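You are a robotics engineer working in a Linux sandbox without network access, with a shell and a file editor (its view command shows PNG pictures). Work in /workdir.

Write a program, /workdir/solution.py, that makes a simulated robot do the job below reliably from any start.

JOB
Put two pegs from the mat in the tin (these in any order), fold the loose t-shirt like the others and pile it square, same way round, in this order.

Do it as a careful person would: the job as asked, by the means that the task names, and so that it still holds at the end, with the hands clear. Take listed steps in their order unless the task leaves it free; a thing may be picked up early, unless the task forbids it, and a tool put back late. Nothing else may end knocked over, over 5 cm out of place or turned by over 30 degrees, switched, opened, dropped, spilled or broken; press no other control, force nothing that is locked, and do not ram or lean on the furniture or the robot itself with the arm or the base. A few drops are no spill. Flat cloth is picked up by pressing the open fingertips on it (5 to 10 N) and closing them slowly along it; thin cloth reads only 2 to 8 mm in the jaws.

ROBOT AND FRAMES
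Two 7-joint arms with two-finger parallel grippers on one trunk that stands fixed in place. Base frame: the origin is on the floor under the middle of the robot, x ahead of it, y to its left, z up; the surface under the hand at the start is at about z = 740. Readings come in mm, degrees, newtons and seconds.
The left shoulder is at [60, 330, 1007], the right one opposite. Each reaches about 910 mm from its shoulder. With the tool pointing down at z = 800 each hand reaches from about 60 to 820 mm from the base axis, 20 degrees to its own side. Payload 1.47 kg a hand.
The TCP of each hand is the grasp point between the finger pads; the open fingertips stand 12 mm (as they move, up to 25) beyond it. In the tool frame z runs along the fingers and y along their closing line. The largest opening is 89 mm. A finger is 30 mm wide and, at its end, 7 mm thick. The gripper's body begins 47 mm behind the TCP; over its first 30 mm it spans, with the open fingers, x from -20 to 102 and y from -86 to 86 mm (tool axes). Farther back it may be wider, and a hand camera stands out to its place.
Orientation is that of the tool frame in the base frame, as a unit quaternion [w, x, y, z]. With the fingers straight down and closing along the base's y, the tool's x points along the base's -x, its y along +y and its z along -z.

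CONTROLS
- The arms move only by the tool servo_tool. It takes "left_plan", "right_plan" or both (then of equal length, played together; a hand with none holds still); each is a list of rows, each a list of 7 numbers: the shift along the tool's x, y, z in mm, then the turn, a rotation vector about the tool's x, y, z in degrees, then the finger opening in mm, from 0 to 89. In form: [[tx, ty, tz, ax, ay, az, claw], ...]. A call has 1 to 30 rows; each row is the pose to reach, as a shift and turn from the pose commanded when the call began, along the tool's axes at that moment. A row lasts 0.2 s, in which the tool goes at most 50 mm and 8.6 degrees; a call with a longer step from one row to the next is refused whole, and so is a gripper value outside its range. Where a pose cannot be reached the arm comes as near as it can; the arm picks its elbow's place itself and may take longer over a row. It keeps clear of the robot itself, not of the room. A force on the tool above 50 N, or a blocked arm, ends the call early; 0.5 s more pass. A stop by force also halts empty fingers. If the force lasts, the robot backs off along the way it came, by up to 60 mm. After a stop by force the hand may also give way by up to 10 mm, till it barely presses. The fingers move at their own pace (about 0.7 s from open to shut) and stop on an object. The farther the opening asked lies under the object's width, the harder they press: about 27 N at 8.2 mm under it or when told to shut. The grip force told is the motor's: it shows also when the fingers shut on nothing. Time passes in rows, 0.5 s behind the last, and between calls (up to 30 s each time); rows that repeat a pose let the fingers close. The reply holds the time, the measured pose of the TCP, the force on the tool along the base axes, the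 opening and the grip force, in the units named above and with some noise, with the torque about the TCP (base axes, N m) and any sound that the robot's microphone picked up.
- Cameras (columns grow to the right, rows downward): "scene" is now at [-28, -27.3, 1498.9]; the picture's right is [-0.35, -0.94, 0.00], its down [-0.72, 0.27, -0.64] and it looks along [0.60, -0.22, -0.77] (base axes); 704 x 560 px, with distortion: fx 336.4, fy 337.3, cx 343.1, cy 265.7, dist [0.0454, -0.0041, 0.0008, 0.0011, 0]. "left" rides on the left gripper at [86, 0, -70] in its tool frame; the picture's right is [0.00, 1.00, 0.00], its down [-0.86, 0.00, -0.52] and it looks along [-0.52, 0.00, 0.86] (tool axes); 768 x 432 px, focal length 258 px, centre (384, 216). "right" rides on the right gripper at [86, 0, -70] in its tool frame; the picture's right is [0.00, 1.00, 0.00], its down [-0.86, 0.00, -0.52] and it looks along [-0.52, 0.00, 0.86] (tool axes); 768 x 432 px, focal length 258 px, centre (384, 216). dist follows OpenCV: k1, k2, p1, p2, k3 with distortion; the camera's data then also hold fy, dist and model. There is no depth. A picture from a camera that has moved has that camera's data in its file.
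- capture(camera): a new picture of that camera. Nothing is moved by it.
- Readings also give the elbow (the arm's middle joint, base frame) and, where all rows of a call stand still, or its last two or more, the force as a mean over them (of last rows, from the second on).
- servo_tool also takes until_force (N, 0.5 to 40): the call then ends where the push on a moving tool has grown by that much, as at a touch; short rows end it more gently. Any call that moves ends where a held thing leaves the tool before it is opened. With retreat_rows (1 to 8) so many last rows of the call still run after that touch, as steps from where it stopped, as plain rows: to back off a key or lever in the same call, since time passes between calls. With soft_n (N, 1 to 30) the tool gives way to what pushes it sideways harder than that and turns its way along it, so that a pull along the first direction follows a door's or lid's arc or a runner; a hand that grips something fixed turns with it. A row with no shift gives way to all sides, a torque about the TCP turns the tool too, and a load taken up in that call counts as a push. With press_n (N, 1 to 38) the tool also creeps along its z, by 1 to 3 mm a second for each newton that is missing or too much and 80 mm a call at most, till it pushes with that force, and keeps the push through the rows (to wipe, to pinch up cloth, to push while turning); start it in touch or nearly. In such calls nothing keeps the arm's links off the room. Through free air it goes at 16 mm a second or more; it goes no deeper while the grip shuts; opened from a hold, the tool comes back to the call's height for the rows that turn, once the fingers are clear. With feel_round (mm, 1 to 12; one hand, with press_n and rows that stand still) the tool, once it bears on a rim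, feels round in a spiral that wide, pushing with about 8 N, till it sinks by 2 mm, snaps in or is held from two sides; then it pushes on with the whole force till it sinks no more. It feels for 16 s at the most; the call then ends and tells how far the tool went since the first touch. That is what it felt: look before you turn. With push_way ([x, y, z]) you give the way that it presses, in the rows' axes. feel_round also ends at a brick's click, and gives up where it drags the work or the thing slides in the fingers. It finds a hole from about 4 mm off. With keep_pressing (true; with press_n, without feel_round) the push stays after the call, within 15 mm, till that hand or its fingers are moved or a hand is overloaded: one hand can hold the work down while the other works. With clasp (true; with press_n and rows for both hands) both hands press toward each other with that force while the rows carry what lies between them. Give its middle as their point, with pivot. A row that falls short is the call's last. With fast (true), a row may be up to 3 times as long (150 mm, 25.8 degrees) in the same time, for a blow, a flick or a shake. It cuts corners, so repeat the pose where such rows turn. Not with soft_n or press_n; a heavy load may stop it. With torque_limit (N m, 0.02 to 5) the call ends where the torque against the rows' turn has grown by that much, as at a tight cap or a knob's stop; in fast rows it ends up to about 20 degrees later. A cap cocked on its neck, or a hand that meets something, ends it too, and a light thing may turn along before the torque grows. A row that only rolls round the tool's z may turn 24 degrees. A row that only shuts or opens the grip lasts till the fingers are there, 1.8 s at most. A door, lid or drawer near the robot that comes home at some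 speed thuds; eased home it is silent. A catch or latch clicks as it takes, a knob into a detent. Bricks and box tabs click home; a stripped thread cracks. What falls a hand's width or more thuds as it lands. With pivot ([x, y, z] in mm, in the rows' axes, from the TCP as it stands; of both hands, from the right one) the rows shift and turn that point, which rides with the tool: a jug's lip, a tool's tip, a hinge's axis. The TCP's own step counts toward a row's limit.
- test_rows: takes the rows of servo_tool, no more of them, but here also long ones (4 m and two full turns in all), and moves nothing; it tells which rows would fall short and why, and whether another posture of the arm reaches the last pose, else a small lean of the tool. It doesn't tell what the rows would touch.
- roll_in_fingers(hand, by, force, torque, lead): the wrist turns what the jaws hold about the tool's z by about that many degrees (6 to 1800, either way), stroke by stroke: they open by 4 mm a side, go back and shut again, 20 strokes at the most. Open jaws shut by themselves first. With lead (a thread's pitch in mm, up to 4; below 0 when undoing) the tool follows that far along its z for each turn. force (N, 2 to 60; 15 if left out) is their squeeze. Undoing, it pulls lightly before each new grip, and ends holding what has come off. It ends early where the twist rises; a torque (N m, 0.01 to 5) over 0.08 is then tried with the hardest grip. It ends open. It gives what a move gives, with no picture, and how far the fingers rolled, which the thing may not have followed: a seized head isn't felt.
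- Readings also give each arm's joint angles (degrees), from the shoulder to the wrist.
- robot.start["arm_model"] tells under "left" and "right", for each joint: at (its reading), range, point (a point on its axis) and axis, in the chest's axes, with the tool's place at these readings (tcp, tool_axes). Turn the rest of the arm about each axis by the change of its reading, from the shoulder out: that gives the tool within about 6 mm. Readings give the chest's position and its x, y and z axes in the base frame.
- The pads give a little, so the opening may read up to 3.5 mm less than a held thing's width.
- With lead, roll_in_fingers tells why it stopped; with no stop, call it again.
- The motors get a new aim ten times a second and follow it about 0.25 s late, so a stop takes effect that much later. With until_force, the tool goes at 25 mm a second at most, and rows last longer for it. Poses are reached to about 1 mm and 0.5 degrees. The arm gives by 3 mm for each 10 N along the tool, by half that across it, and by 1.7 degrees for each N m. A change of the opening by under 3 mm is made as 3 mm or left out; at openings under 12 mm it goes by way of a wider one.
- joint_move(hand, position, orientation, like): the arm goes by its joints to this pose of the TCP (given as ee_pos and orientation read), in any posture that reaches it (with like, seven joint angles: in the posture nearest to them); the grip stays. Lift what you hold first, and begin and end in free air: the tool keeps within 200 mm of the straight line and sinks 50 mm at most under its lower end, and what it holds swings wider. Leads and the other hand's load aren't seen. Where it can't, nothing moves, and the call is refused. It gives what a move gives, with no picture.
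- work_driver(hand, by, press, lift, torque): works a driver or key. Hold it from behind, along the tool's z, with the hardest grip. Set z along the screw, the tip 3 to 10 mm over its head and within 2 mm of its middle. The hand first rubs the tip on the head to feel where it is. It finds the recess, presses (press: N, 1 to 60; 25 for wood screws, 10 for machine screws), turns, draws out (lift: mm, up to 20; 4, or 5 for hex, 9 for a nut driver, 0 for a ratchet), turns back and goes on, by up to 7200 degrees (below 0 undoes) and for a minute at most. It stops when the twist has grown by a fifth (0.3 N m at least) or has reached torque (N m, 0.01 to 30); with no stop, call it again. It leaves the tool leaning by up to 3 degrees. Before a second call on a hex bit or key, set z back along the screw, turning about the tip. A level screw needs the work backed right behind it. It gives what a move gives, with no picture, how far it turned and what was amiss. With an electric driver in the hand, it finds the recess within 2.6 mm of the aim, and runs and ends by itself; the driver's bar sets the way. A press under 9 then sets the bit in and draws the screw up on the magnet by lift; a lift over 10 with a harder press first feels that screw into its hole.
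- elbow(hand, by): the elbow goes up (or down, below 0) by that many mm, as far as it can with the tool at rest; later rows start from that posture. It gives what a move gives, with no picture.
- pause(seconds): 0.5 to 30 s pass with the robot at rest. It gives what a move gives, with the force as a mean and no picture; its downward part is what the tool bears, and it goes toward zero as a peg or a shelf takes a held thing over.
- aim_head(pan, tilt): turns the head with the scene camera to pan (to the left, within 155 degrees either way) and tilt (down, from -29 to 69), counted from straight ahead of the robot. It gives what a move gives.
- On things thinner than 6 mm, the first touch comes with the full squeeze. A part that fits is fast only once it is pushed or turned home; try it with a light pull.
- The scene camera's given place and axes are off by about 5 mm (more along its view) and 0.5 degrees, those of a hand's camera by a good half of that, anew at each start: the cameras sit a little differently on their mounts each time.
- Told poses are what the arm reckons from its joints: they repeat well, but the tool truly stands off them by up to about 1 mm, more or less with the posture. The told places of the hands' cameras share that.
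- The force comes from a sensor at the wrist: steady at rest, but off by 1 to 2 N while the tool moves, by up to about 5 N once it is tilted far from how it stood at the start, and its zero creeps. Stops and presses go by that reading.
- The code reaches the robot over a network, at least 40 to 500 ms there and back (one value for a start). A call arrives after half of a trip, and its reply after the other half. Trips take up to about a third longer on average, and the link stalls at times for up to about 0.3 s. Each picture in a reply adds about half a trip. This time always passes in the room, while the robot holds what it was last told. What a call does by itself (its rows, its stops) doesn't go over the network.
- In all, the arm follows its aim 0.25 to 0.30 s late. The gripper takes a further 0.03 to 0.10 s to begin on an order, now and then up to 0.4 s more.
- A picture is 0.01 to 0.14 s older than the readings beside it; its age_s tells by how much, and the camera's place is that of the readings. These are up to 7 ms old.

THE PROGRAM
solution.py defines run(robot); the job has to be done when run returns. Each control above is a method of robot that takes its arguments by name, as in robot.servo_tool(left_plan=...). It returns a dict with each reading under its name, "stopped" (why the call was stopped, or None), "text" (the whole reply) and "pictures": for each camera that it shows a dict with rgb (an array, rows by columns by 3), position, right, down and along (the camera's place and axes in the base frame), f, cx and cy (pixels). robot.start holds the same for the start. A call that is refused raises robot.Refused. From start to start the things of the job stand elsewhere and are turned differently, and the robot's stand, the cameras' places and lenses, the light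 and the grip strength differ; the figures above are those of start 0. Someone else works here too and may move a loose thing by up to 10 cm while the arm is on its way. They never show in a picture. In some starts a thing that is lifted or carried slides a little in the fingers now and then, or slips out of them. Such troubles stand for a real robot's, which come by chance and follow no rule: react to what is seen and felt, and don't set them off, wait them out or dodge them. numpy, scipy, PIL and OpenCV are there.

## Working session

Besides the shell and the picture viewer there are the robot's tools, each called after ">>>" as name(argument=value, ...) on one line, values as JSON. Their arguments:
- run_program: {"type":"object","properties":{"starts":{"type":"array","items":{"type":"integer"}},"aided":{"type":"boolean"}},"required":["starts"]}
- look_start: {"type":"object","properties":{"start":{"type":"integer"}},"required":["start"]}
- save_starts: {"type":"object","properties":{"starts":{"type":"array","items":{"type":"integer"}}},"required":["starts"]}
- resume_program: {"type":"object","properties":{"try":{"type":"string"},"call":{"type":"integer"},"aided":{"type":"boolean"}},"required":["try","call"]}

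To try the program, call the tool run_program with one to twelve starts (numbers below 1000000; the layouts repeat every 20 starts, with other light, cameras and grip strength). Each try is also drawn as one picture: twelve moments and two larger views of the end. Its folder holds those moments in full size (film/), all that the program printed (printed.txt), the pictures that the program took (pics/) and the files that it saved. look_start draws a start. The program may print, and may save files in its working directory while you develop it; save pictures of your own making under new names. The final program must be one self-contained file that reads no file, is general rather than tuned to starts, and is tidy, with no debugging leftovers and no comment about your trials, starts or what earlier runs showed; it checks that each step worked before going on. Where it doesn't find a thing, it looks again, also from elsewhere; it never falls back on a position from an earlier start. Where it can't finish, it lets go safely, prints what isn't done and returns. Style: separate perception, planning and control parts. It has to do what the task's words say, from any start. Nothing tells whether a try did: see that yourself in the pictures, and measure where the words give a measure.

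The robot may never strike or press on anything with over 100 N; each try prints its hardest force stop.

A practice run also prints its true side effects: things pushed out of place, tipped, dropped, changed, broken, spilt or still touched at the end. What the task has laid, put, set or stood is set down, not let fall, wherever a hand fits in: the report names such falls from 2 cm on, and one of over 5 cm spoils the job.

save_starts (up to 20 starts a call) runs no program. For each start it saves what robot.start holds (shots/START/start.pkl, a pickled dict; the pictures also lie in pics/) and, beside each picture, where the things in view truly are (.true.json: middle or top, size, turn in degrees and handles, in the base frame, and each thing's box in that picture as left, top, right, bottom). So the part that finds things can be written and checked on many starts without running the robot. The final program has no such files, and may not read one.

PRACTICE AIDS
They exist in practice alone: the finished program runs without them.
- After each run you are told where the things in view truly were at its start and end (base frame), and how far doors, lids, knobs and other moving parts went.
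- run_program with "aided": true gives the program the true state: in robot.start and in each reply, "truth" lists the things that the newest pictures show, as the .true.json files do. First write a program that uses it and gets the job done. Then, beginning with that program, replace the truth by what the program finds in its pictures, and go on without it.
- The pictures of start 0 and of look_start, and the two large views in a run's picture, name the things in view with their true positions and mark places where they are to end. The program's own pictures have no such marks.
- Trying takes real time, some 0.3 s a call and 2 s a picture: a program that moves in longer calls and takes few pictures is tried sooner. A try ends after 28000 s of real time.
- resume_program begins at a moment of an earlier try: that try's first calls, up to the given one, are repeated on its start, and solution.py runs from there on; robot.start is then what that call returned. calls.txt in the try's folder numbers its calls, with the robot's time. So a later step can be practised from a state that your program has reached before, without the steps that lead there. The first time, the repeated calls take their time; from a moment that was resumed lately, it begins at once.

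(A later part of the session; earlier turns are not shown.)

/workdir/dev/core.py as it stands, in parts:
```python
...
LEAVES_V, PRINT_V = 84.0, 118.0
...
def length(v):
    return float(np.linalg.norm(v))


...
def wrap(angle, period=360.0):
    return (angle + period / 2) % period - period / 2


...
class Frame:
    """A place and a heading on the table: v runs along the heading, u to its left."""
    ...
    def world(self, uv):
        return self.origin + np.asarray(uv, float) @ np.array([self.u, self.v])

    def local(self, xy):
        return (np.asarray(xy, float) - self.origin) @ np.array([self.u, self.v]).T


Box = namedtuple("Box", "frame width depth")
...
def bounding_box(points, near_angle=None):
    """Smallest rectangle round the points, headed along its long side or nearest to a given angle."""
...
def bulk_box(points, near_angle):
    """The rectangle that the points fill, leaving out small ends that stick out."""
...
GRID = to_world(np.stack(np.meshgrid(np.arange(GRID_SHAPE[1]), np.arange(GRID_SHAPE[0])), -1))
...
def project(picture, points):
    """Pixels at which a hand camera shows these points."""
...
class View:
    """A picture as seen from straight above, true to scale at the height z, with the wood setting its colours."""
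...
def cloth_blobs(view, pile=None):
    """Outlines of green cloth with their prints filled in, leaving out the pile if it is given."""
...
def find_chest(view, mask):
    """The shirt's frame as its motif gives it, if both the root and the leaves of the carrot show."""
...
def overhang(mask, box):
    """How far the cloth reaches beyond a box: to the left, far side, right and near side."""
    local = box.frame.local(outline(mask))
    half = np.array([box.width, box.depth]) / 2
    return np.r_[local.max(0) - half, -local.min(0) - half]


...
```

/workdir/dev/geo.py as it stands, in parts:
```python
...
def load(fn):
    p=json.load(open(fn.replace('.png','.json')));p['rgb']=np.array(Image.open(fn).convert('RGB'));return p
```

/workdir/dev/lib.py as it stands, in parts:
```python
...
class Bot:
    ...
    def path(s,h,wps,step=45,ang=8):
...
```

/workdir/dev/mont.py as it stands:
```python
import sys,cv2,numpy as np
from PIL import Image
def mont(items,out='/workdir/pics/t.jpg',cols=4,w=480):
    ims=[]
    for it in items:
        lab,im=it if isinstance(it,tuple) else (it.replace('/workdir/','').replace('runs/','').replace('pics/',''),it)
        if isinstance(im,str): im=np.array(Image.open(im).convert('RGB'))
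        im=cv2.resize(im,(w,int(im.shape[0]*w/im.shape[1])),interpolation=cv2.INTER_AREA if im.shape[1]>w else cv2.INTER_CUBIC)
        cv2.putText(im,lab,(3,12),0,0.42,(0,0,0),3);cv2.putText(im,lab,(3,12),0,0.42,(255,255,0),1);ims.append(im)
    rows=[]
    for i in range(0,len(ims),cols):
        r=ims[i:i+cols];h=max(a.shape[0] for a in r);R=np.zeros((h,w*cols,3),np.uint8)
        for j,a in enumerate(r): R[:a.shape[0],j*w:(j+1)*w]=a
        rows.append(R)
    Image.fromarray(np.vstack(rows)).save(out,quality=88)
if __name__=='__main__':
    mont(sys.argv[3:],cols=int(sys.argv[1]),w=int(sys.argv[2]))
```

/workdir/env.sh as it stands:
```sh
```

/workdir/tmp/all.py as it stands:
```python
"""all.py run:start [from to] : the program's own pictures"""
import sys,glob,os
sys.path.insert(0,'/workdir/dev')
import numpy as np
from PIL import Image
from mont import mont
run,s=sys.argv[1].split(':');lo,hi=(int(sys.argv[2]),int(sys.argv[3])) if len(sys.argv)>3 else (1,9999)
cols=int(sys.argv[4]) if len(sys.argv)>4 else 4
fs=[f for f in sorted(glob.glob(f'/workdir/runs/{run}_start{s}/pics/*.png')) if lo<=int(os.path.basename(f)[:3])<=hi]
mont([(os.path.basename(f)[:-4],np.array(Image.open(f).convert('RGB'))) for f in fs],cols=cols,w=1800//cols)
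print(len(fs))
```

View /workdir/pics/t2.jpg

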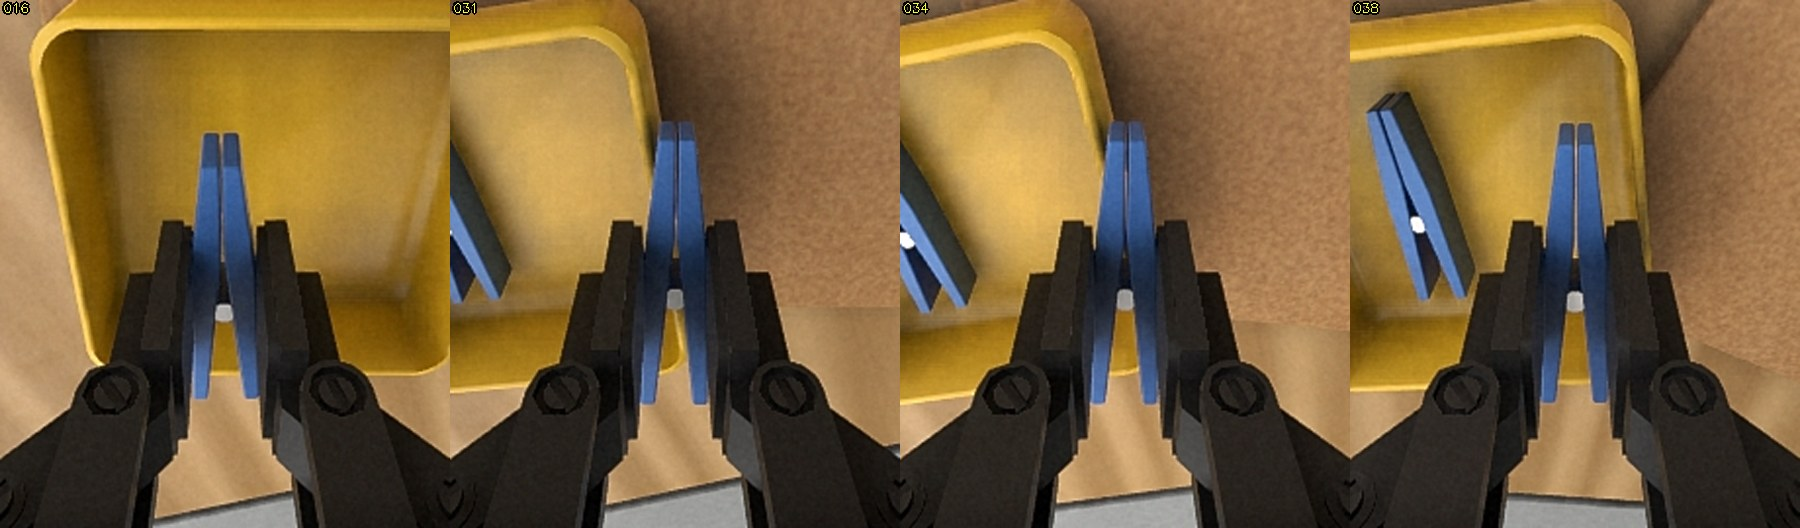

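View /workdir/pics/t.jpg

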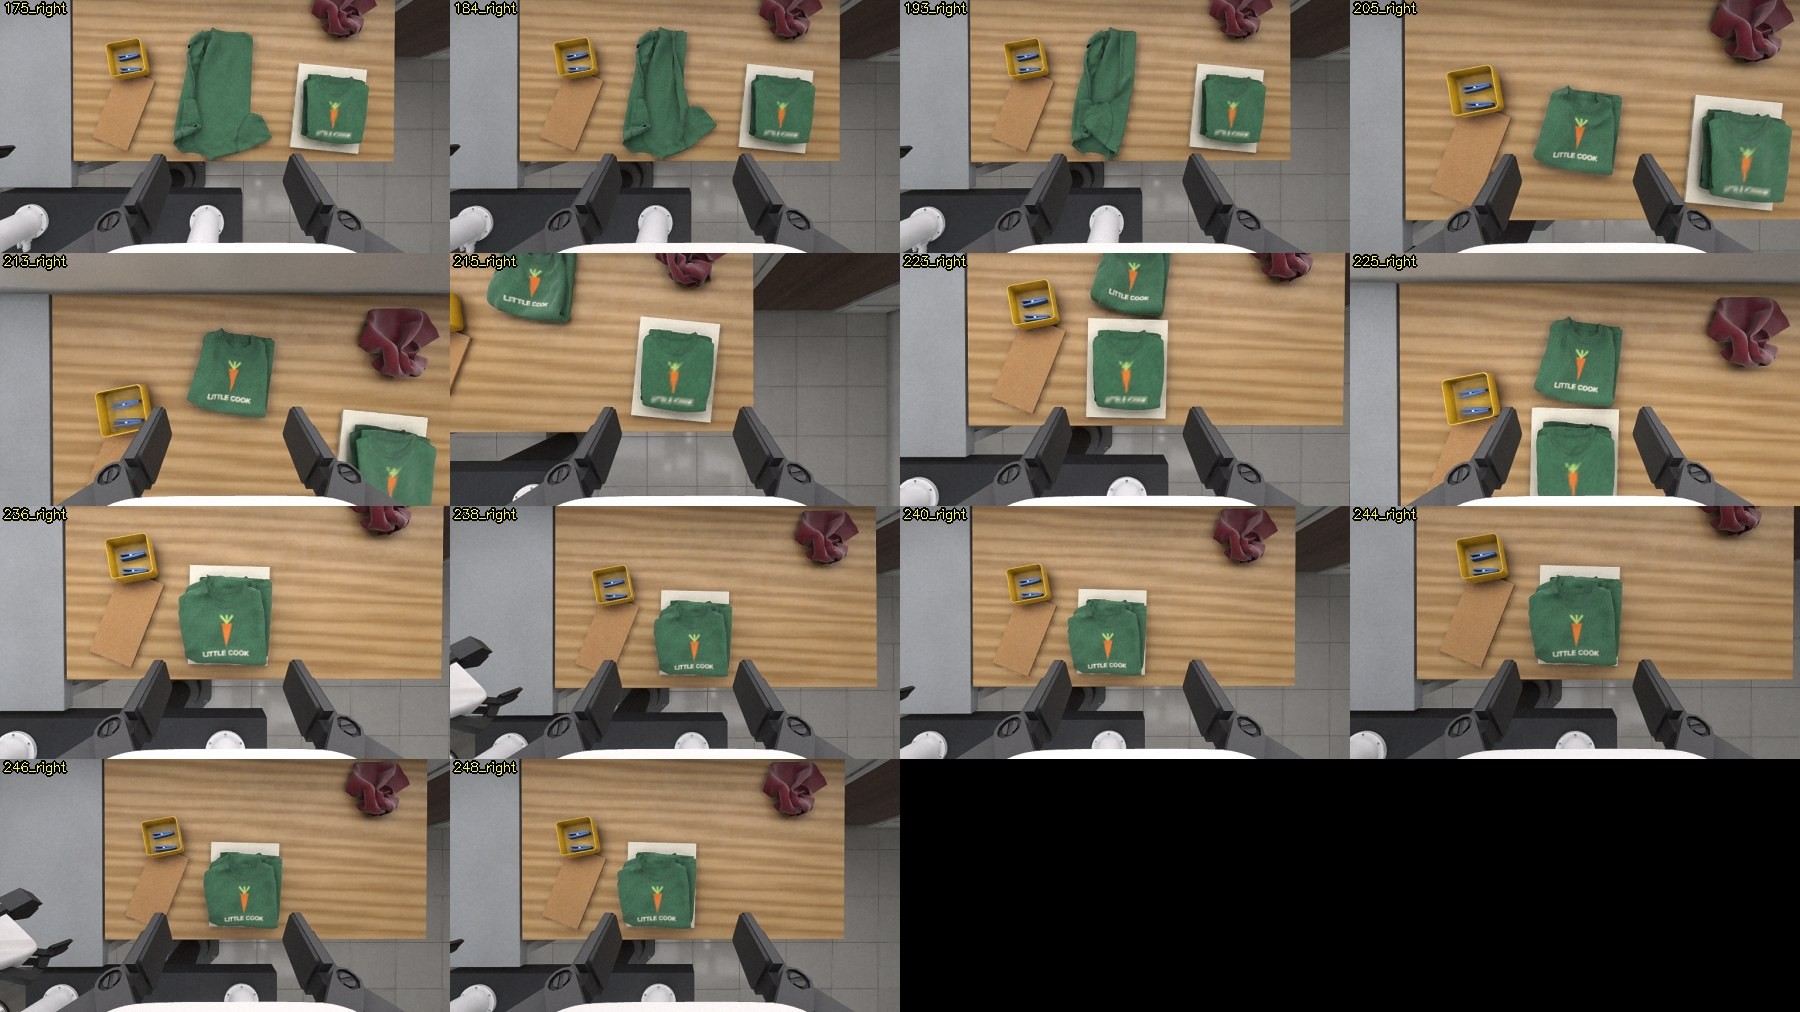

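```bash
cd /workdir; . ./env.sh; cat > tmp/evu.py <<'EOF'
"""evu.py run start:x,y,yaw ... : the laid shirt against the true pile (unaided runs)"""
import sys,glob,os
sys.path.insert(0,'/workdir/dev')
from core import *
from geo import load
from mont import mont
it=[];run=sys.argv[1]
for a in sys.argv[2:]:
    s,t=a.split(':');x,y,yaw=map(float,t.split(',')[:3])
    fs=sorted(glob.glob(f'/workdir/runs/{run}_start{s}/pics/*_right.png'));f=fs[-1]
    if len(t.split(','))>3: f=[g for g in fs if t.split(',')[3]+'_right' in g][0]
    p=load(f)
    fr=Frame((x,y),yaw+90)
    view=View(p,799);mask=min(cloth_blobs(view),key=lambda m:length(GRID[m].mean(0)-fr.origin))
    b=bulk_box(GRID[mask],fr.angle);m=bounding_box(GRID[mask],fr.angle);ch=find_chest(view,mask)
    print(s,'bulk %.0fx%.0f'%b[1:],'off u,v',fr.local(b.frame.origin).round(),'turn %.0f'%wrap(b.frame.angle-fr.angle),'minrect %.0fx%.0f'%m[1:],'over L,far,R,near',overhang(mask,Box(fr,215,244)).round(),'stick',overhang(mask,b).round(),'leaves',ch and fr.local(ch.world((0,LEAVES_V))).round(),ch and round(wrap(ch.angle-fr.angle-180)))
    g=np.arange(170,-170,-0.75);U,V=np.meshgrid(g,g);P=fr.world(np.dstack([U,V]));P=np.dstack([P,np.full(U.shape,799)])
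    im=cv2.remap(np.ascontiguousarray(p['rgb']),project(p,P).astype(np.float32),None,cv2.INTER_CUBIC)
    md=np.median(im[180:270,180:270,1]);im=np.clip((im.astype(float)-md*0.3)*190/md,0,255).astype(np.uint8)
    px=lambda u,v:(int((170-u)/0.75),int((170-v)/0.75))
    cv2.rectangle(im,px(107.5,122),px(-107.5,-122),(255,0,255),1)
    it.append((s+' '+os.path.basename(f),im))
mont(it,cols=min(4,len(it)),w=450)
EOF
python3 tmp/evu.py 028 201:483,-343,-90,236 205:496,-807,-101 206:567,-838,-86 208:512,-803,-105 212:525,-833,-70 215:550,-792,-81 217:511,-775,-76 219:529,-830,-74 222:530,-815,-73 224:510,-725,-76 238:466,-759,-89; python3 -c "
import json
for t in json.load(open('/workdir/shots/0/pics/000_left.true.json'))['things']: print({k:t[k] for k in t if k in('name','centre','size','top_z')})"
```

```text
201 bulk 250x243 off u,v [ 14. -12.] turn -1 minrect 257x248 over L,far,R,near [36. -9.  8. 15.] stick [5. 3. 2. 1.] leaves [11. -7.] 0
205 bulk 214x237 off u,v [12.  5.] turn 3 minrect 219x247 over L,far,R,near [ 15.  11. -10.  -5.] stick [2. 6. 5. 2.] leaves [-16.  19.] -3
206 bulk 213x247 off u,v [8. 3.] turn 2 minrect 216x253 over L,far,R,near [ 8.  7. -6.  3.] stick [2. 5. 2. 4.] leaves [ 5. 11.] 3
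208 bulk 221x245 off u,v [0. 5.] turn 0 minrect 224x254 over L,far,R,near [ 5. 11.  5. -1.] stick [2. 6. 3. 4.] leaves [-7. 10.] -2
212 bulk 214x237 off u,v [-1. -0.] turn 1 minrect 219x250 over L,far,R,near [ 2.  8.  4. -2.] stick [ 3. 10.  3.  3.] leaves [12. 29.] 8
215 bulk 221x240 off u,v [ 4. -0.] turn -0 minrect 227x247 over L,far,R,near [10.  3.  3.  4.] stick [3. 6. 3. 5.] leaves [-14.  22.] -6
217 bulk 225x239 off u,v [ 0. -2.] turn -1 minrect 229x253 over L,far,R,near [9. 6. 6. 3.] stick [ 2. 12.  3.  2.] leaves [-0. 22.] 2
219 bulk 214x241 off u,v [2. 3.] turn -0 minrect 221x247 over L,far,R,near [ 4.  7.  3. -3.] stick [2. 6. 6. 2.] leaves [ 8. 22.] 3
222 bulk 214x239 off u,v [0. 1.] turn -1 minrect 223x244 over L,far,R,near [ 3.  5.  3. -0.] stick [2. 5. 6. 1.] leaves [ 9. 19.] 2
224 bulk 214x242 off u,v [  6. -11.] turn -1 minrect 219x246 over L,far,R,near [  9. -11.  -5.  14.] stick [3. 2. 2. 2.] leaves [ 6. -3.] 2
238 bulk 219x237 off u,v [2. 5.] turn 0 minrect 220x246 over L,far,R,near [ 5.  9.  1. -8.] stick [1. 8. 2. 1.] leaves [ 2. 35.] -1
{'name': 'peg', 'centre': [510.0, -32.0, 756.0], 'size': [74.0, 18.0, 16.0]}
{'name': 'tin', 'size': [110.0, 110.0]}
{'name': 'peg', 'centre': [450.0, -35.0, 756.0], 'size': [74.0, 18.0, 16.0]}
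{'name': 'green t-shirt', 'centre': [524.0, -365.0, 775.0], 'top_z': 867.0}
{'name': 'mat', 'centre': [550.0, -31.0, 744.0], 'size': [140.0, 280.0, 8.0]}
{'name': 'tin', 'centre': [620.0, -28.0, 768.0], 'size': [120.0, 120.0, 40.0]}
```

View /workdir/pics/t.jpg

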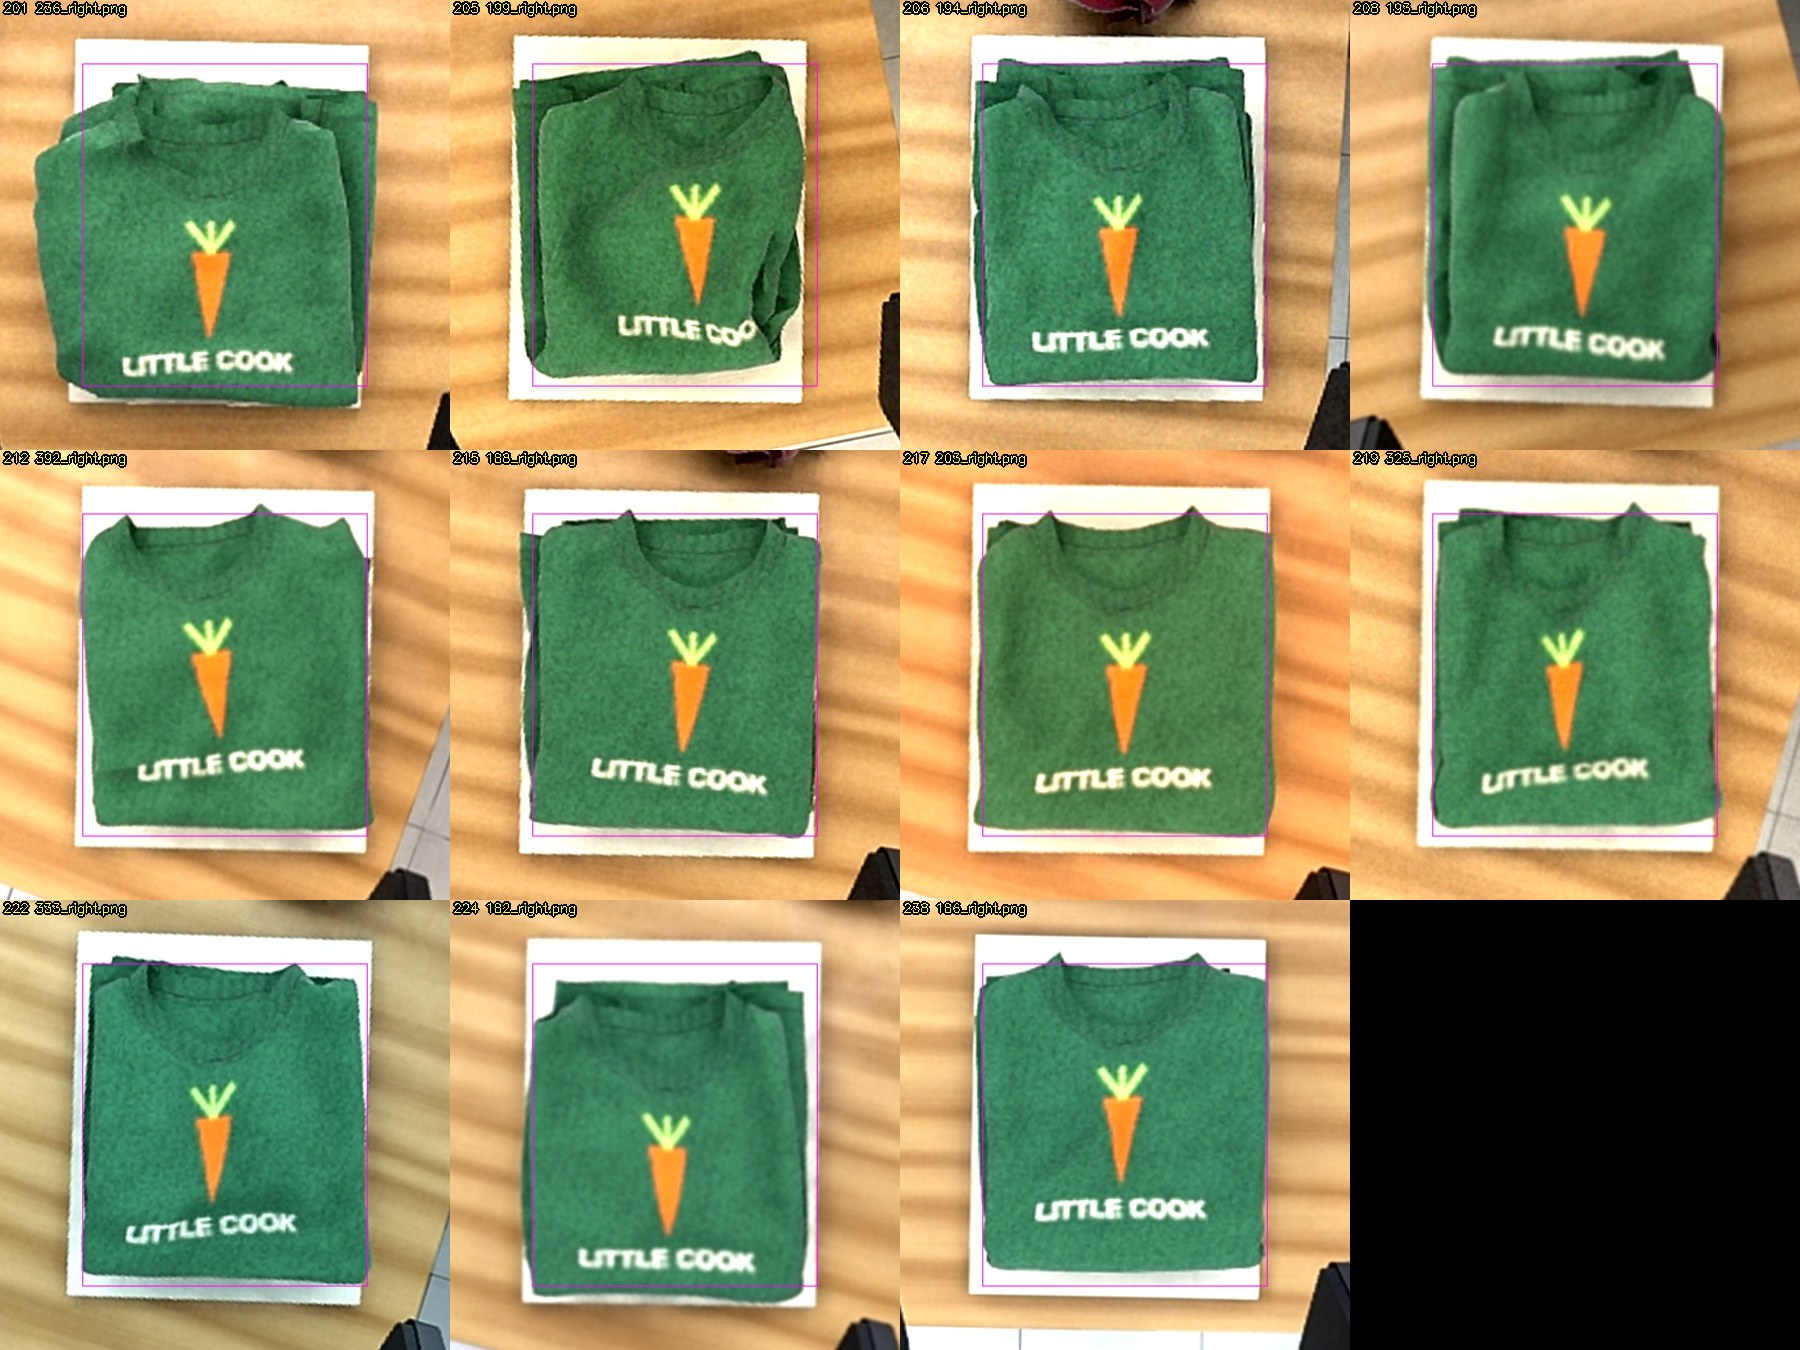

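```bash
cd /workdir; . ./env.sh; ls runs/028_start233/pics/*.png | xargs -n1 basename | tr '\n' ' '; python3 tmp/all.py 028:233 30 400 6; cp pics/t.jpg pics/t2.jpg; python3 tmp/all.py 028:233 401 999 6; ls runs/028_start233 runs/028_start233/film
```

```text
000_left.png 000_right.png 000_scene.png 006_left.png 009_left.png 016_left.png 021_left.png 024_left.png 031_left.png 036_left.png 039_right.png 042_right.png 046_right.png 054_left.png 068_right.png 080_right.png 090_right.png 099_right.png 109_right.png 118_right.png 125_right.png 143_right.png 150_left.png 161_right.png 168_left.png 179_right.png 186_left.png 198_right.png 209_right.png 219_right.png 228_right.png 237_right.png 246_right.png 254_right.png 260_right.png 277_right.png 283_left.png 293_right.png 300_left.png 308_right.png 315_left.png 324_right.png 331_left.png 342_right.png 352_right.png 362_right.png 370_right.png 379_right.png 387_right.png 396_right.png 402_right.png 409_right.png 416_right.png 428_right.png 435_right.png 438_right.png 447_right.png 450_right.png 456_right.png 463_right.png 473_right.png 480_right.png 486_left.png 496_right.png 502_left.png 512_right.png 519_left.png 528_right.png 534_left.png 544_right.png 550_left.png 561_right.png 567_left.png 577_right.png 583_left.png 594_right.png 600_left.png 611_right.png 621_right.png 630_right.png 639_right.png 647_right.png 655_right.png 663_right.png 669_right.png 675_right.png 690_left.png 42
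37
runs/028_start233:
calls.txt
film
film.png
pics
printed.txt
solution.py

runs/028_start233/film:
00_0s.png
01_48s.png
02_87s.png
03_155s.png
04_221s.png
05_351s.png
06_488s.png
07_711s.png
08_833s.png
09_1032s.png
10_1210s.png
11_1438s.png
```

View /workdir/pics/t2.jpg

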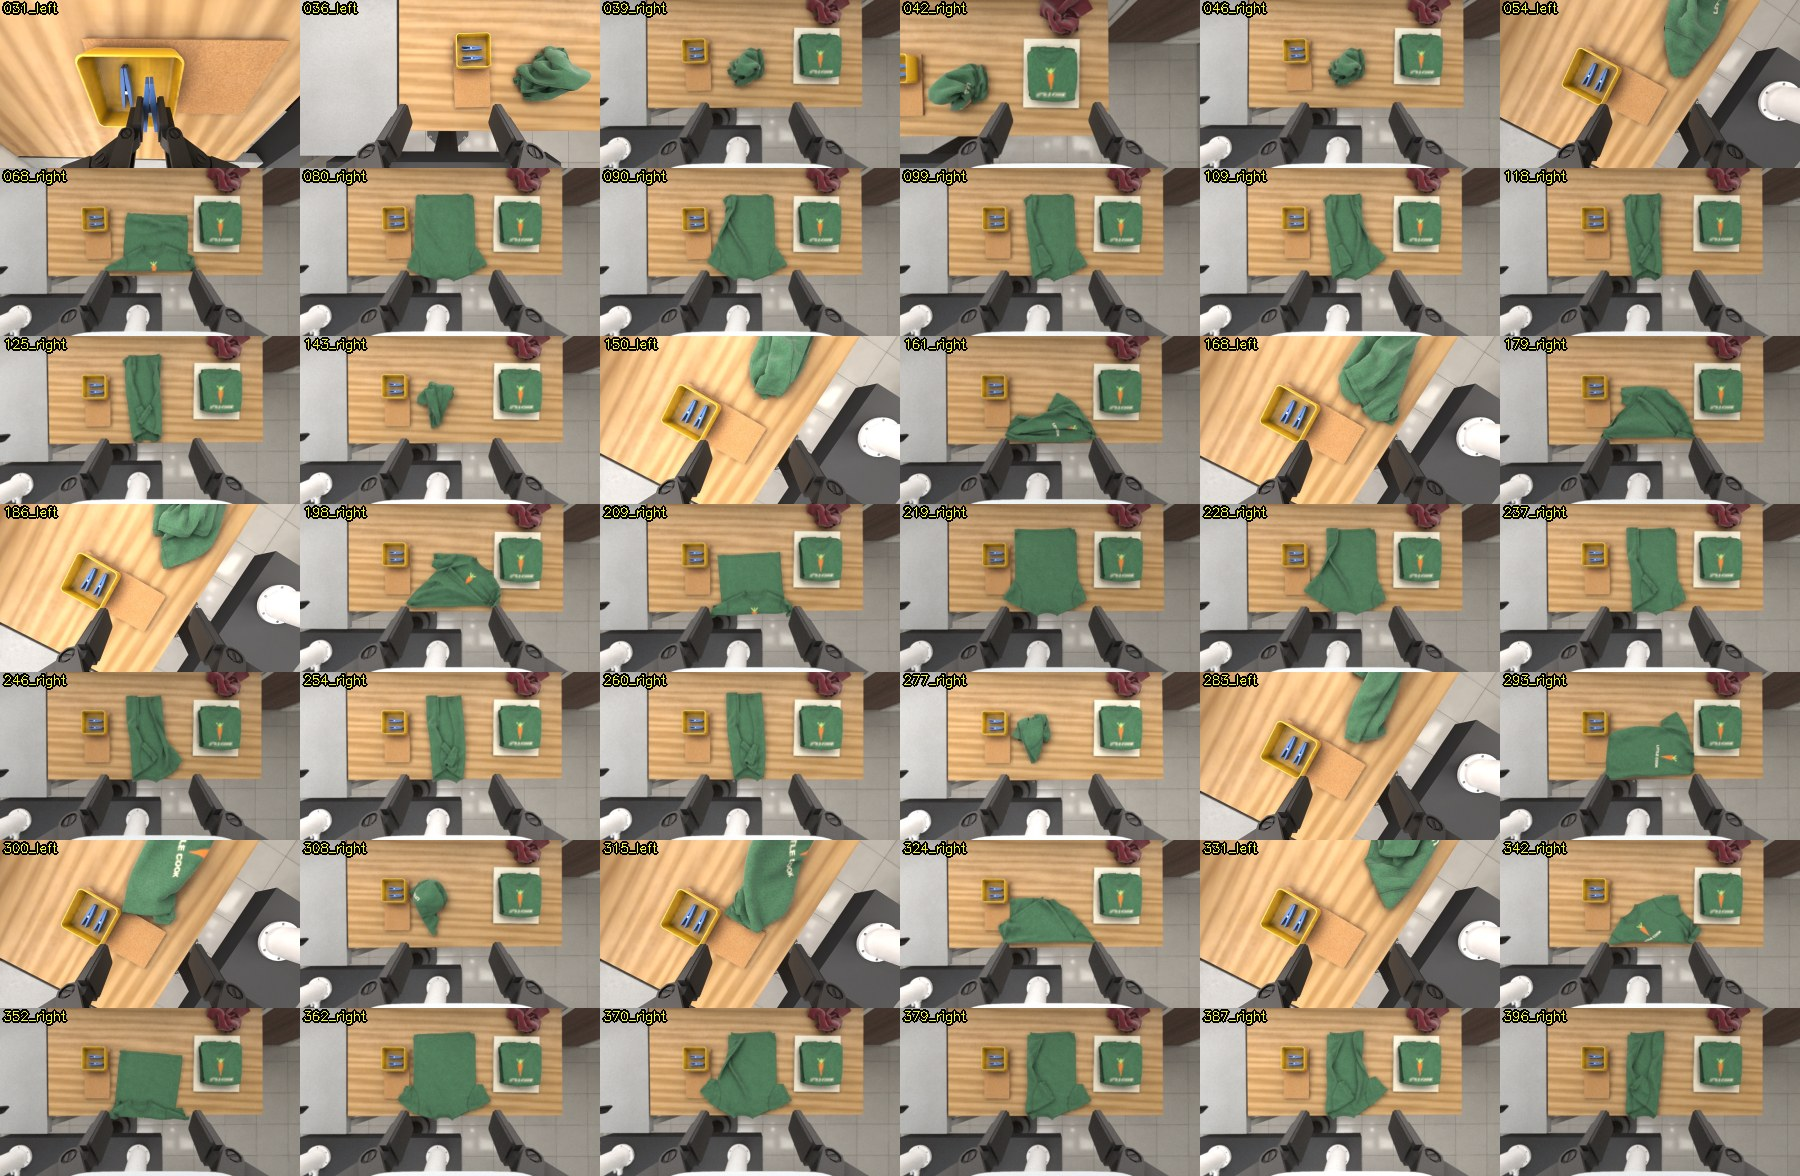

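View /workdir/pics/t.jpg

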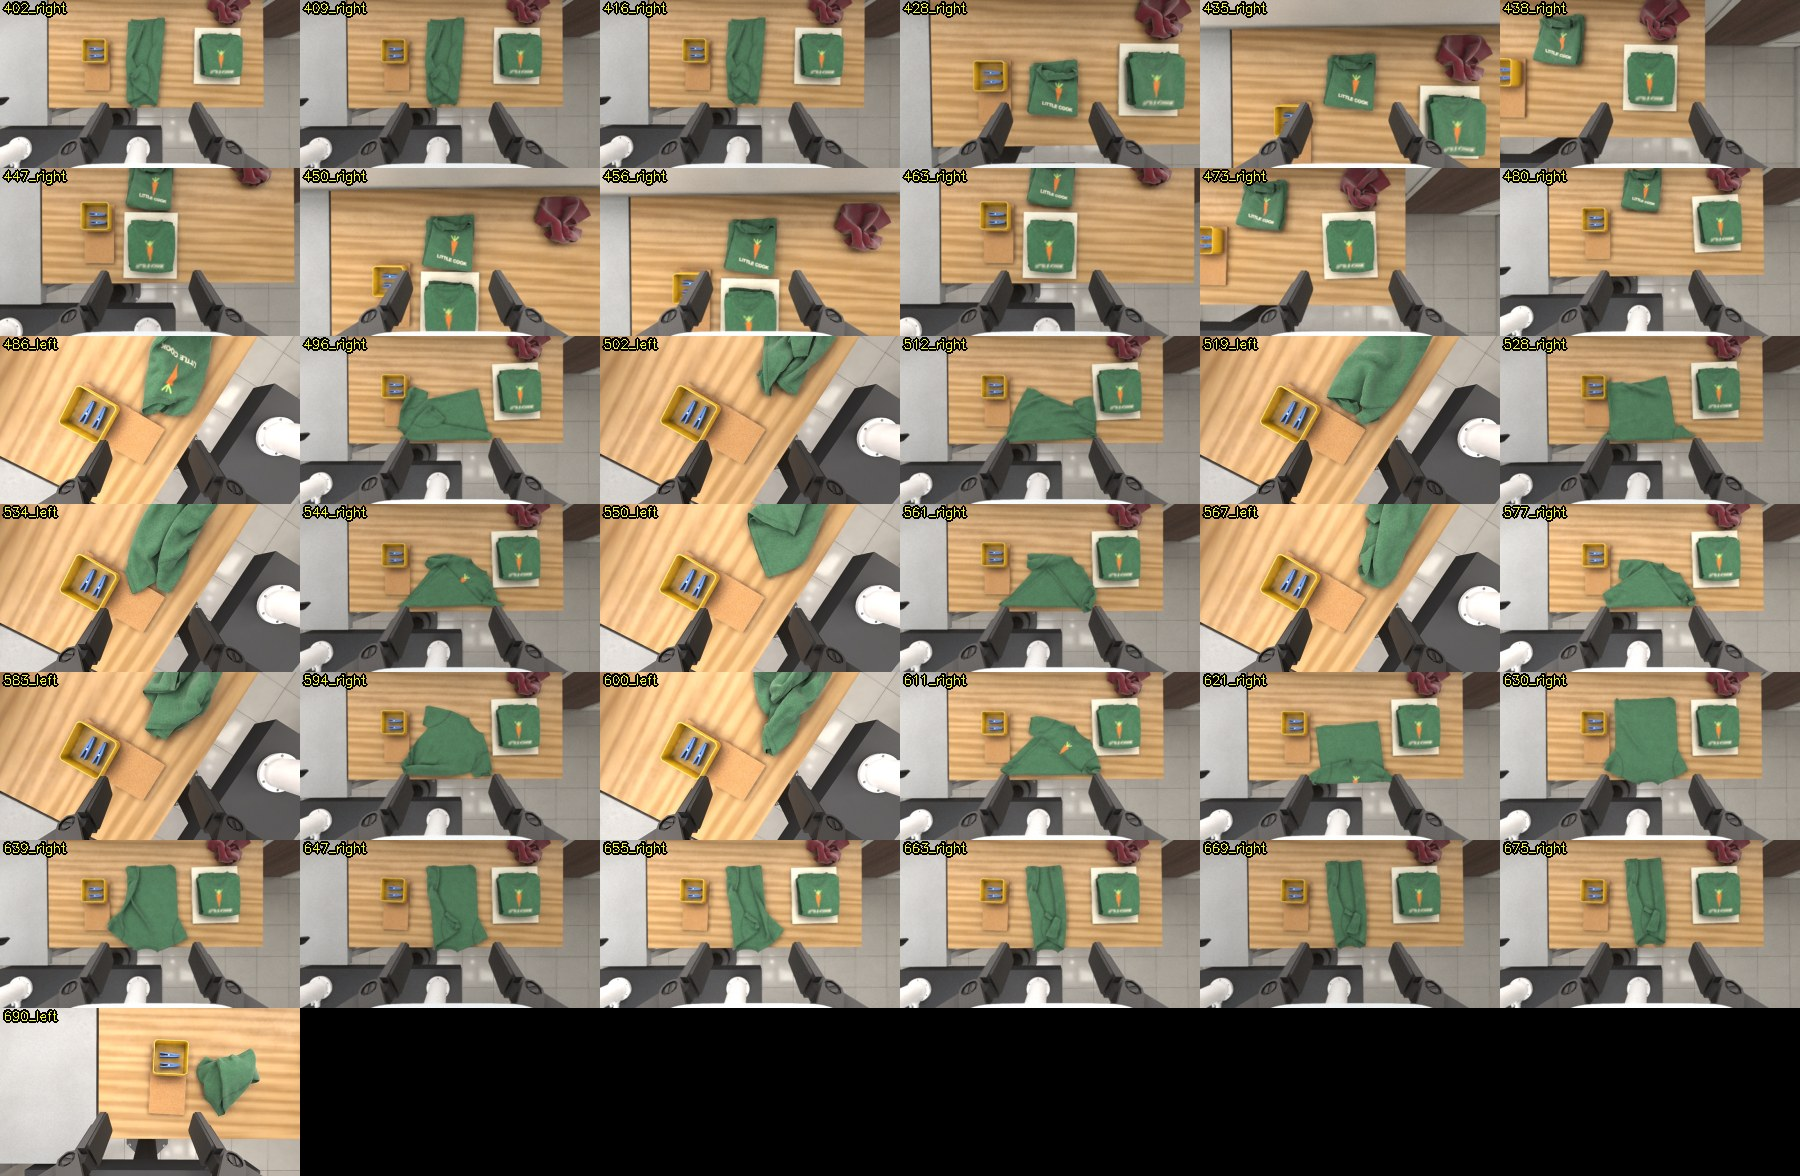

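```bash
cd /workdir; . ./env.sh; cat dev/lib.py | sed -n 1,60p; sed -n 108,128p runs/028_start233/calls.txt | tr '\n' ';'; echo; ls runs/028_start222/pics/*.png | xargs -n1 basename | tr '\n' ' '; echo;  ls runs/028_start219/pics/*.png | xargs -n1 basename | tr '\n' ' '; cat runs/028_start233/pics/125_right.json; grep -n "fold_in_half\|take_shoulders" runs/027_start1*/log.txt | cut -c1-260 | head -40
```

```text
import time, math
import numpy as np, cv2
from scipy.spatial.transform import Rotation as Rot, Slerp
DOWN=np.array([[-1.,0,0],[0,1,0],[0,0,-1]])
def rz(a): return Rot.from_euler('z',a,degrees=True).as_matrix()
def tool(yaw=0,tilt=0,tdir=0):
    """fingers down, turned by yaw; fingertips leaning by tilt toward heading tdir"""
    t=math.radians(tdir)
    ax=np.array([math.sin(t),-math.cos(t),0])
    return Rot.from_rotvec(ax*math.radians(tilt)).as_matrix()@rz(yaw)@DOWN
def quat(R):
    q=Rot.from_matrix(R).as_quat();return [float(q[3]),float(q[0]),float(q[1]),float(q[2])]
class Bot:
    def __init__(s,robot):
        s.r=robot;s.last=robot.start;s.t0=time.time()
        s.claw={h:(89. if robot.start[h+'_grasp_force']<3 else 0.) for h in('left','right')}
    def pos(s,h): return np.array(s.last[h+'_ee_pos'],float)
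    def rot(s,h):
        w,x,y,z=s.last[h+'_orientation'];return Rot.from_quat([x,y,z,w]).as_matrix()
    def note(s,tag,h=None):
        l=s.last
        for h in ([h] if h else ('left','right')):
            print(f"[{tag}] real {time.time()-s.t0:.0f} t {l['time']} {h} {l[h+'_ee_pos']} F {l[h+'_ft_force']} gap {l[h+'_finger_gap']} g {l[h+'_grasp_force']} q {l[h+'_joint angles']} stop {l['stopped']}")
    def path(s,h,wps,step=45,ang=8):
        p,R,c=s.pos(h),s.rot(h),s.claw[h];out=[]
        for w in wps:
            p1=p if w.get('p') is None else np.array(w['p'],float)
            R1=R if w.get('R') is None else w['R'];c1=w.get('c',c)
            rv=Rot.from_matrix(R.T@R1).as_rotvec()
            n=w.get('n') or max(1,math.ceil(np.linalg.norm(p1-p)/w.get('step',step)),math.ceil(np.degrees(np.linalg.norm(rv))/ang))
            for i in range(1,n+1):
                u=i/n;out.append((p+(p1-p)*u,R@Rot.from_rotvec(rv*u).as_matrix(),c+(c1-c)*u))
            p,R,c=p1,R1,c1
        return out
    def rows(s,h,poses):
        p,R=s.pos(h),s.rot(h)
        return [[*map(float,R.T@(a-p)),*map(float,Rot.from_matrix(R.T@b).as_rotvec(degrees=True)),float(c)] for a,b,c in poses]
    def go(s,left=None,right=None,step=45,ang=8,**kw):
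        P={h:s.path(h,w if isinstance(w,list) else [w],step,ang) for h,w in(('left',left),('right',right)) if w is not None}
        n=max(map(len,P.values()))
        for h in P: P[h]+= [P[h][-1]]*(n-len(P[h]))
        for i in range(0,n,30):
            s.last=s.r.servo_tool(**{h+'_plan':s.rows(h,P[h][i:i+30]) for h in P},**kw)
            for h in P: s.claw[h]=P[h][i:i+30][-1][2]
            if s.last['stopped']: break
        return s.last
    def jm(s,h,p,R,like=None):
        kw={} if like is None else {'like':list(map(float,like))}
        s.last=s.r.joint_move(hand=h,position=list(map(float,p)),orientation=quat(R),**kw);return s.last
    def cap(s,c):
        r=s.r.capture(camera=c);s.lastcap=r
        return r['pictures'][c]
class Arm:
    def __init__(s,m,chest=(0,0,1007)):
        s.at=np.array(m['at']);s.rng=np.array(m['range']);s.pt=np.array(m['point'])+chest
        s.ax=np.array(m['axis']);s.ax/=np.linalg.norm(s.ax,axis=1)[:,None]
        s.tcp=np.array(m['tcp'])+chest;s.R0=Rot.from_matrix(np.array(m['tool_axes']).T).as_matrix()
    def fk(s,q):
        R=np.eye(3);t=np.zeros(3);pts=[];axs=[]
        for i in range(7):
108 208.8 s servo_tool;109 212.2 s servo_tool;110 215.3 s servo_tool;111 217.0 s servo_tool;112 219.2 s servo_tool;113 221.5 s servo_tool;114 222.6 s joint_move;115 222.7 s capture;116 224.6 s servo_tool;117 225.8 s servo_tool;118 233.1 s servo_tool;119 236.8 s servo_tool;120 240.4 s servo_tool;121 240.5 s capture;122 242.1 s servo_tool;123 244.1 s servo_tool;124 251.4 s servo_tool;125 255.0 s servo_tool;126 259.0 s servo_tool;127 264.6 s servo_tool;128 267.1 s servo_tool;
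000_left.png 000_right.png 000_scene.png 006_left.png 009_left.png 016_left.png 021_left.png 023_left.png 031_left.png 036_left.png 038_right.png 042_right.png 045_right.png 053_left.png 066_right.png 080_right.png 092_right.png 102_right.png 111_right.png 121_right.png 130_right.png 137_right.png 153_right.png 160_left.png 172_right.png 179_left.png 190_right.png 197_left.png 208_right.png 219_right.png 229_right.png 238_right.png 247_right.png 255_right.png 264_right.png 270_right.png 282_right.png 289_right.png 292_right.png 300_right.png 303_right.png 314_right.png 322_right.png 331_right.png 333_right.png 335_left.png 
000_left.png 000_right.png 000_scene.png 006_left.png 009_left.png 016_left.png 021_left.png 024_left.png 031_left.png 036_left.png 039_right.png 042_right.png 046_right.png 055_left.png 068_right.png 081_right.png 092_right.png 104_right.png 113_right.png 123_right.png 132_right.png 141_right.png 150_right.png 157_right.png 173_right.png 180_left.png 190_right.png 197_left.png 209_right.png 220_right.png 228_right.png 237_right.png 246_right.png 255_right.png 262_right.png 274_right.png 282_right.png 285_right.png 292_right.png 296_right.png 306_right.png 315_right.png 323_right.png 325_right.png 328_left.png {"position": [419.5, -399.9, 1305.4], "right": [-0.0045, -1.0, -0.0021], "down": [-1.0, 0.0045, 0.0082], "along": [-0.0081, 0.0021, -1.0], "f": 258.5, "cx": 384.0, "cy": 216.0, "age_s": 0.031}runs/027_start120/log.txt:160:[2277|235.8|c129] fold_and_pile.fold_in_half 5 l [233,-281,780] gap 1.9 F [0.0,0.6,-0.2] q [65,36,9,107,3,19,134]; r [232,-412,782] gap 2.9 F [0.6,-0.1,0.0] q [-43,-20,5,171,23,47,7]; 
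runs/027_start120/log.txt:161:[2328|240.7|c131] fold_and_pile.fold_in_half 15 l [650,-268,785] gap 1.9 F [0.4,0.0,0.4] q [33,73,23,58,13,6,84]; r [660,-410,792] gap 2.9 F [0.4,0.0,0.6] q [-25,42,15,88,12,56,43]; 
runs/027_start120/log.txt:162:[2347|242.5|c133] fold_in_half.let_go 3 l [632,-236,841] gap 22.1 F [0.5,-0.1,0.6] q [27,58,26,77,15,2,83]; r [660,-427,862] gap 21.8 F [0.5,-0.1,0.4] q [-27,37,14,84,12,65,44]; 
runs/027_start123/log.txt:149:[2295|254.4|c122] fold_and_pile.fold_in_half 5 l [232,-314,781] gap 2.4 F [0.0,0.1,0.0] q [59,42,17,97,-12,25,-31]; r [241,-445,783] gap 2.7 F [0.1,-0.1,0.4] q [-44,-17,2,169,21,43,0]; 
runs/027_start123/log.txt:150:[2356|259.7|c124] fold_and_pile.fold_in_half 15 l [656,-270,782] gap 2.4 F [0.0,0.2,1.3] q [28,77,30,56,-9,3,-79]; r [675,-416,789] gap 2.7 F [-0.5,0.6,1.8] q [-24,46,14,82,11,58,40]; 
runs/027_start123/log.txt:151:[2389|262.5|c126] fold_in_half.let_go 3 l [637,-236,837] gap 22.4 F [-0.1,0.1,-0.1] q [21,62,31,77,-9,-2,-77]; r [675,-433,858] gap 21.6 F [-0.4,-0.5,0.6] q [-25,41,13,78,11,67,40]; 
runs/027_start123/log.txt:249:    self.fold_in_half(*self.fold_sides(*self.spread()))
runs/027_start127/log.txt:145:[1724|208.3|c117] fold_and_pile.fold_in_half 5 l [239,-255,780] gap 2.0 F [0.1,0.0,-0.2] q [64,33,8,112,6,17,130]; r [241,-386,783] gap 3.5 F [0.3,0.0,-0.1] q [-41,-20,11,171,26,48,13]; 
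runs/027_start127/log.txt:146:[1820|213.4|c119] fold_and_pile.fold_in_half 16 l [670,-249,782] gap 1.6 F [0.3,0.6,0.9] q [30,74,26,58,16,3,76]; r [678,-388,790] gap 2.7 F [-0.2,-0.5,0.5] q [-24,46,17,84,9,56,48]; 
runs/027_start127/log.txt:147:[1856|215.5|c121] fold_in_half.let_go 3 l [651,-216,837] gap 21.4 F [0.4,-0.1,0.8] q [23,60,30,78,18,-2,74]; r [680,-404,862] gap 21.4 F [0.1,-0.1,0.8] q [-25,40,17,80,9,66,49]; 
runs/027_start131/log.txt:238:[3502|411.5|c206] fold_and_pile.fold_in_half 5 l [240,-311,780] gap 2.4 F [0.6,0.8,0.5] q [64,41,10,98,-1,23,-38]; r [253,-448,783] gap 3.2 F [-0.5,-0.5,0.4] q [-42,-14,0,166,22,44,-2]; 
runs/027_start131/log.txt:239:[3537|416.5|c208] fold_and_pile.fold_in_half 15 l [669,-256,783] gap 2.4 F [1.0,0.4,0.1] q [28,77,31,58,5,-1,-92]; r [693,-402,791] gap 3.6 F [-0.7,-0.3,0.9] q [-22,48,13,78,12,60,40]; 
runs/027_start131/log.txt:240:[3553|419.3|c210] fold_in_half.let_go 3 l [649,-222,836] gap 22.4 F [0.7,0.3,-0.2] q [20,62,33,79,5,-6,-91]; r [692,-419,860] gap 21.6 F [-0.6,-0.8,0.8] q [-23,44,12,74,12,68,40]; 
runs/027_start131/log.txt:338:    self.fold_in_half(*self.fold_sides(*self.spread()))
runs/027_start134/log.txt:133:[1738|190.5|c109] fold_and_pile.fold_in_half 5 l [223,-270,780] gap 2.4 F [0.3,0.2,0.2] q [66,34,9,110,4,17,132]; r [224,-402,783] gap 2.4 F [0.7,-0.3,0.5] q [-44,-20,7,171,22,50,11]; 
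runs/027_start134/log.txt:134:[1805|194.6|c111] fold_and_pile.fold_in_half 15 l [646,-271,782] gap 2.4 F [-0.2,0.3,0.4] q [34,73,22,57,14,6,83]; r [655,-410,790] gap 2.4 F [0.4,-0.4,1.7] q [-27,42,16,90,10,55,45]; 
runs/027_start134/log.txt:135:[1844|197.1|c113] fold_in_half.let_go 3 l [629,-238,839] gap 22.4 F [0.2,-0.2,-0.2] q [26,58,26,77,11,2,85]; r [655,-426,860] gap 22.4 F [0.2,-1.1,0.8] q [-28,37,16,86,11,64,46]; 
runs/027_start136/log.txt:149:[2087|228.2|c122] fold_and_pile.fold_in_half 5 l [225,-303,781] gap 2.3 F [-0.4,0.2,0.0] q [58,40,18,102,-13,21,-30]; r [237,-444,783] gap 2.3 F [0.3,0.4,-0.9] q [-44,-16,-1,168,20,45,0]; 
runs/027_start136/log.txt:150:[2167|232.9|c124] fold_and_pile.fold_in_half 15 l [655,-266,784] gap 2.3 F [-0.3,0.6,0.5] q [28,76,30,58,-10,2,-78]; r [679,-414,790] gap 2.3 F [-0.4,0.3,0.3] q [-23,46,13,81,12,59,41]; 
runs/027_start136/log.txt:151:[2206|235.4|c126] fold_in_half.let_go 3 l [636,-232,838] gap 22.4 F [-0.2,0.8,0.0] q [21,61,31,79,-10,-3,-76]; r [679,-430,860] gap 22.4 F [0.0,0.1,-0.7] q [-24,42,12,77,12,68,42]; 
```

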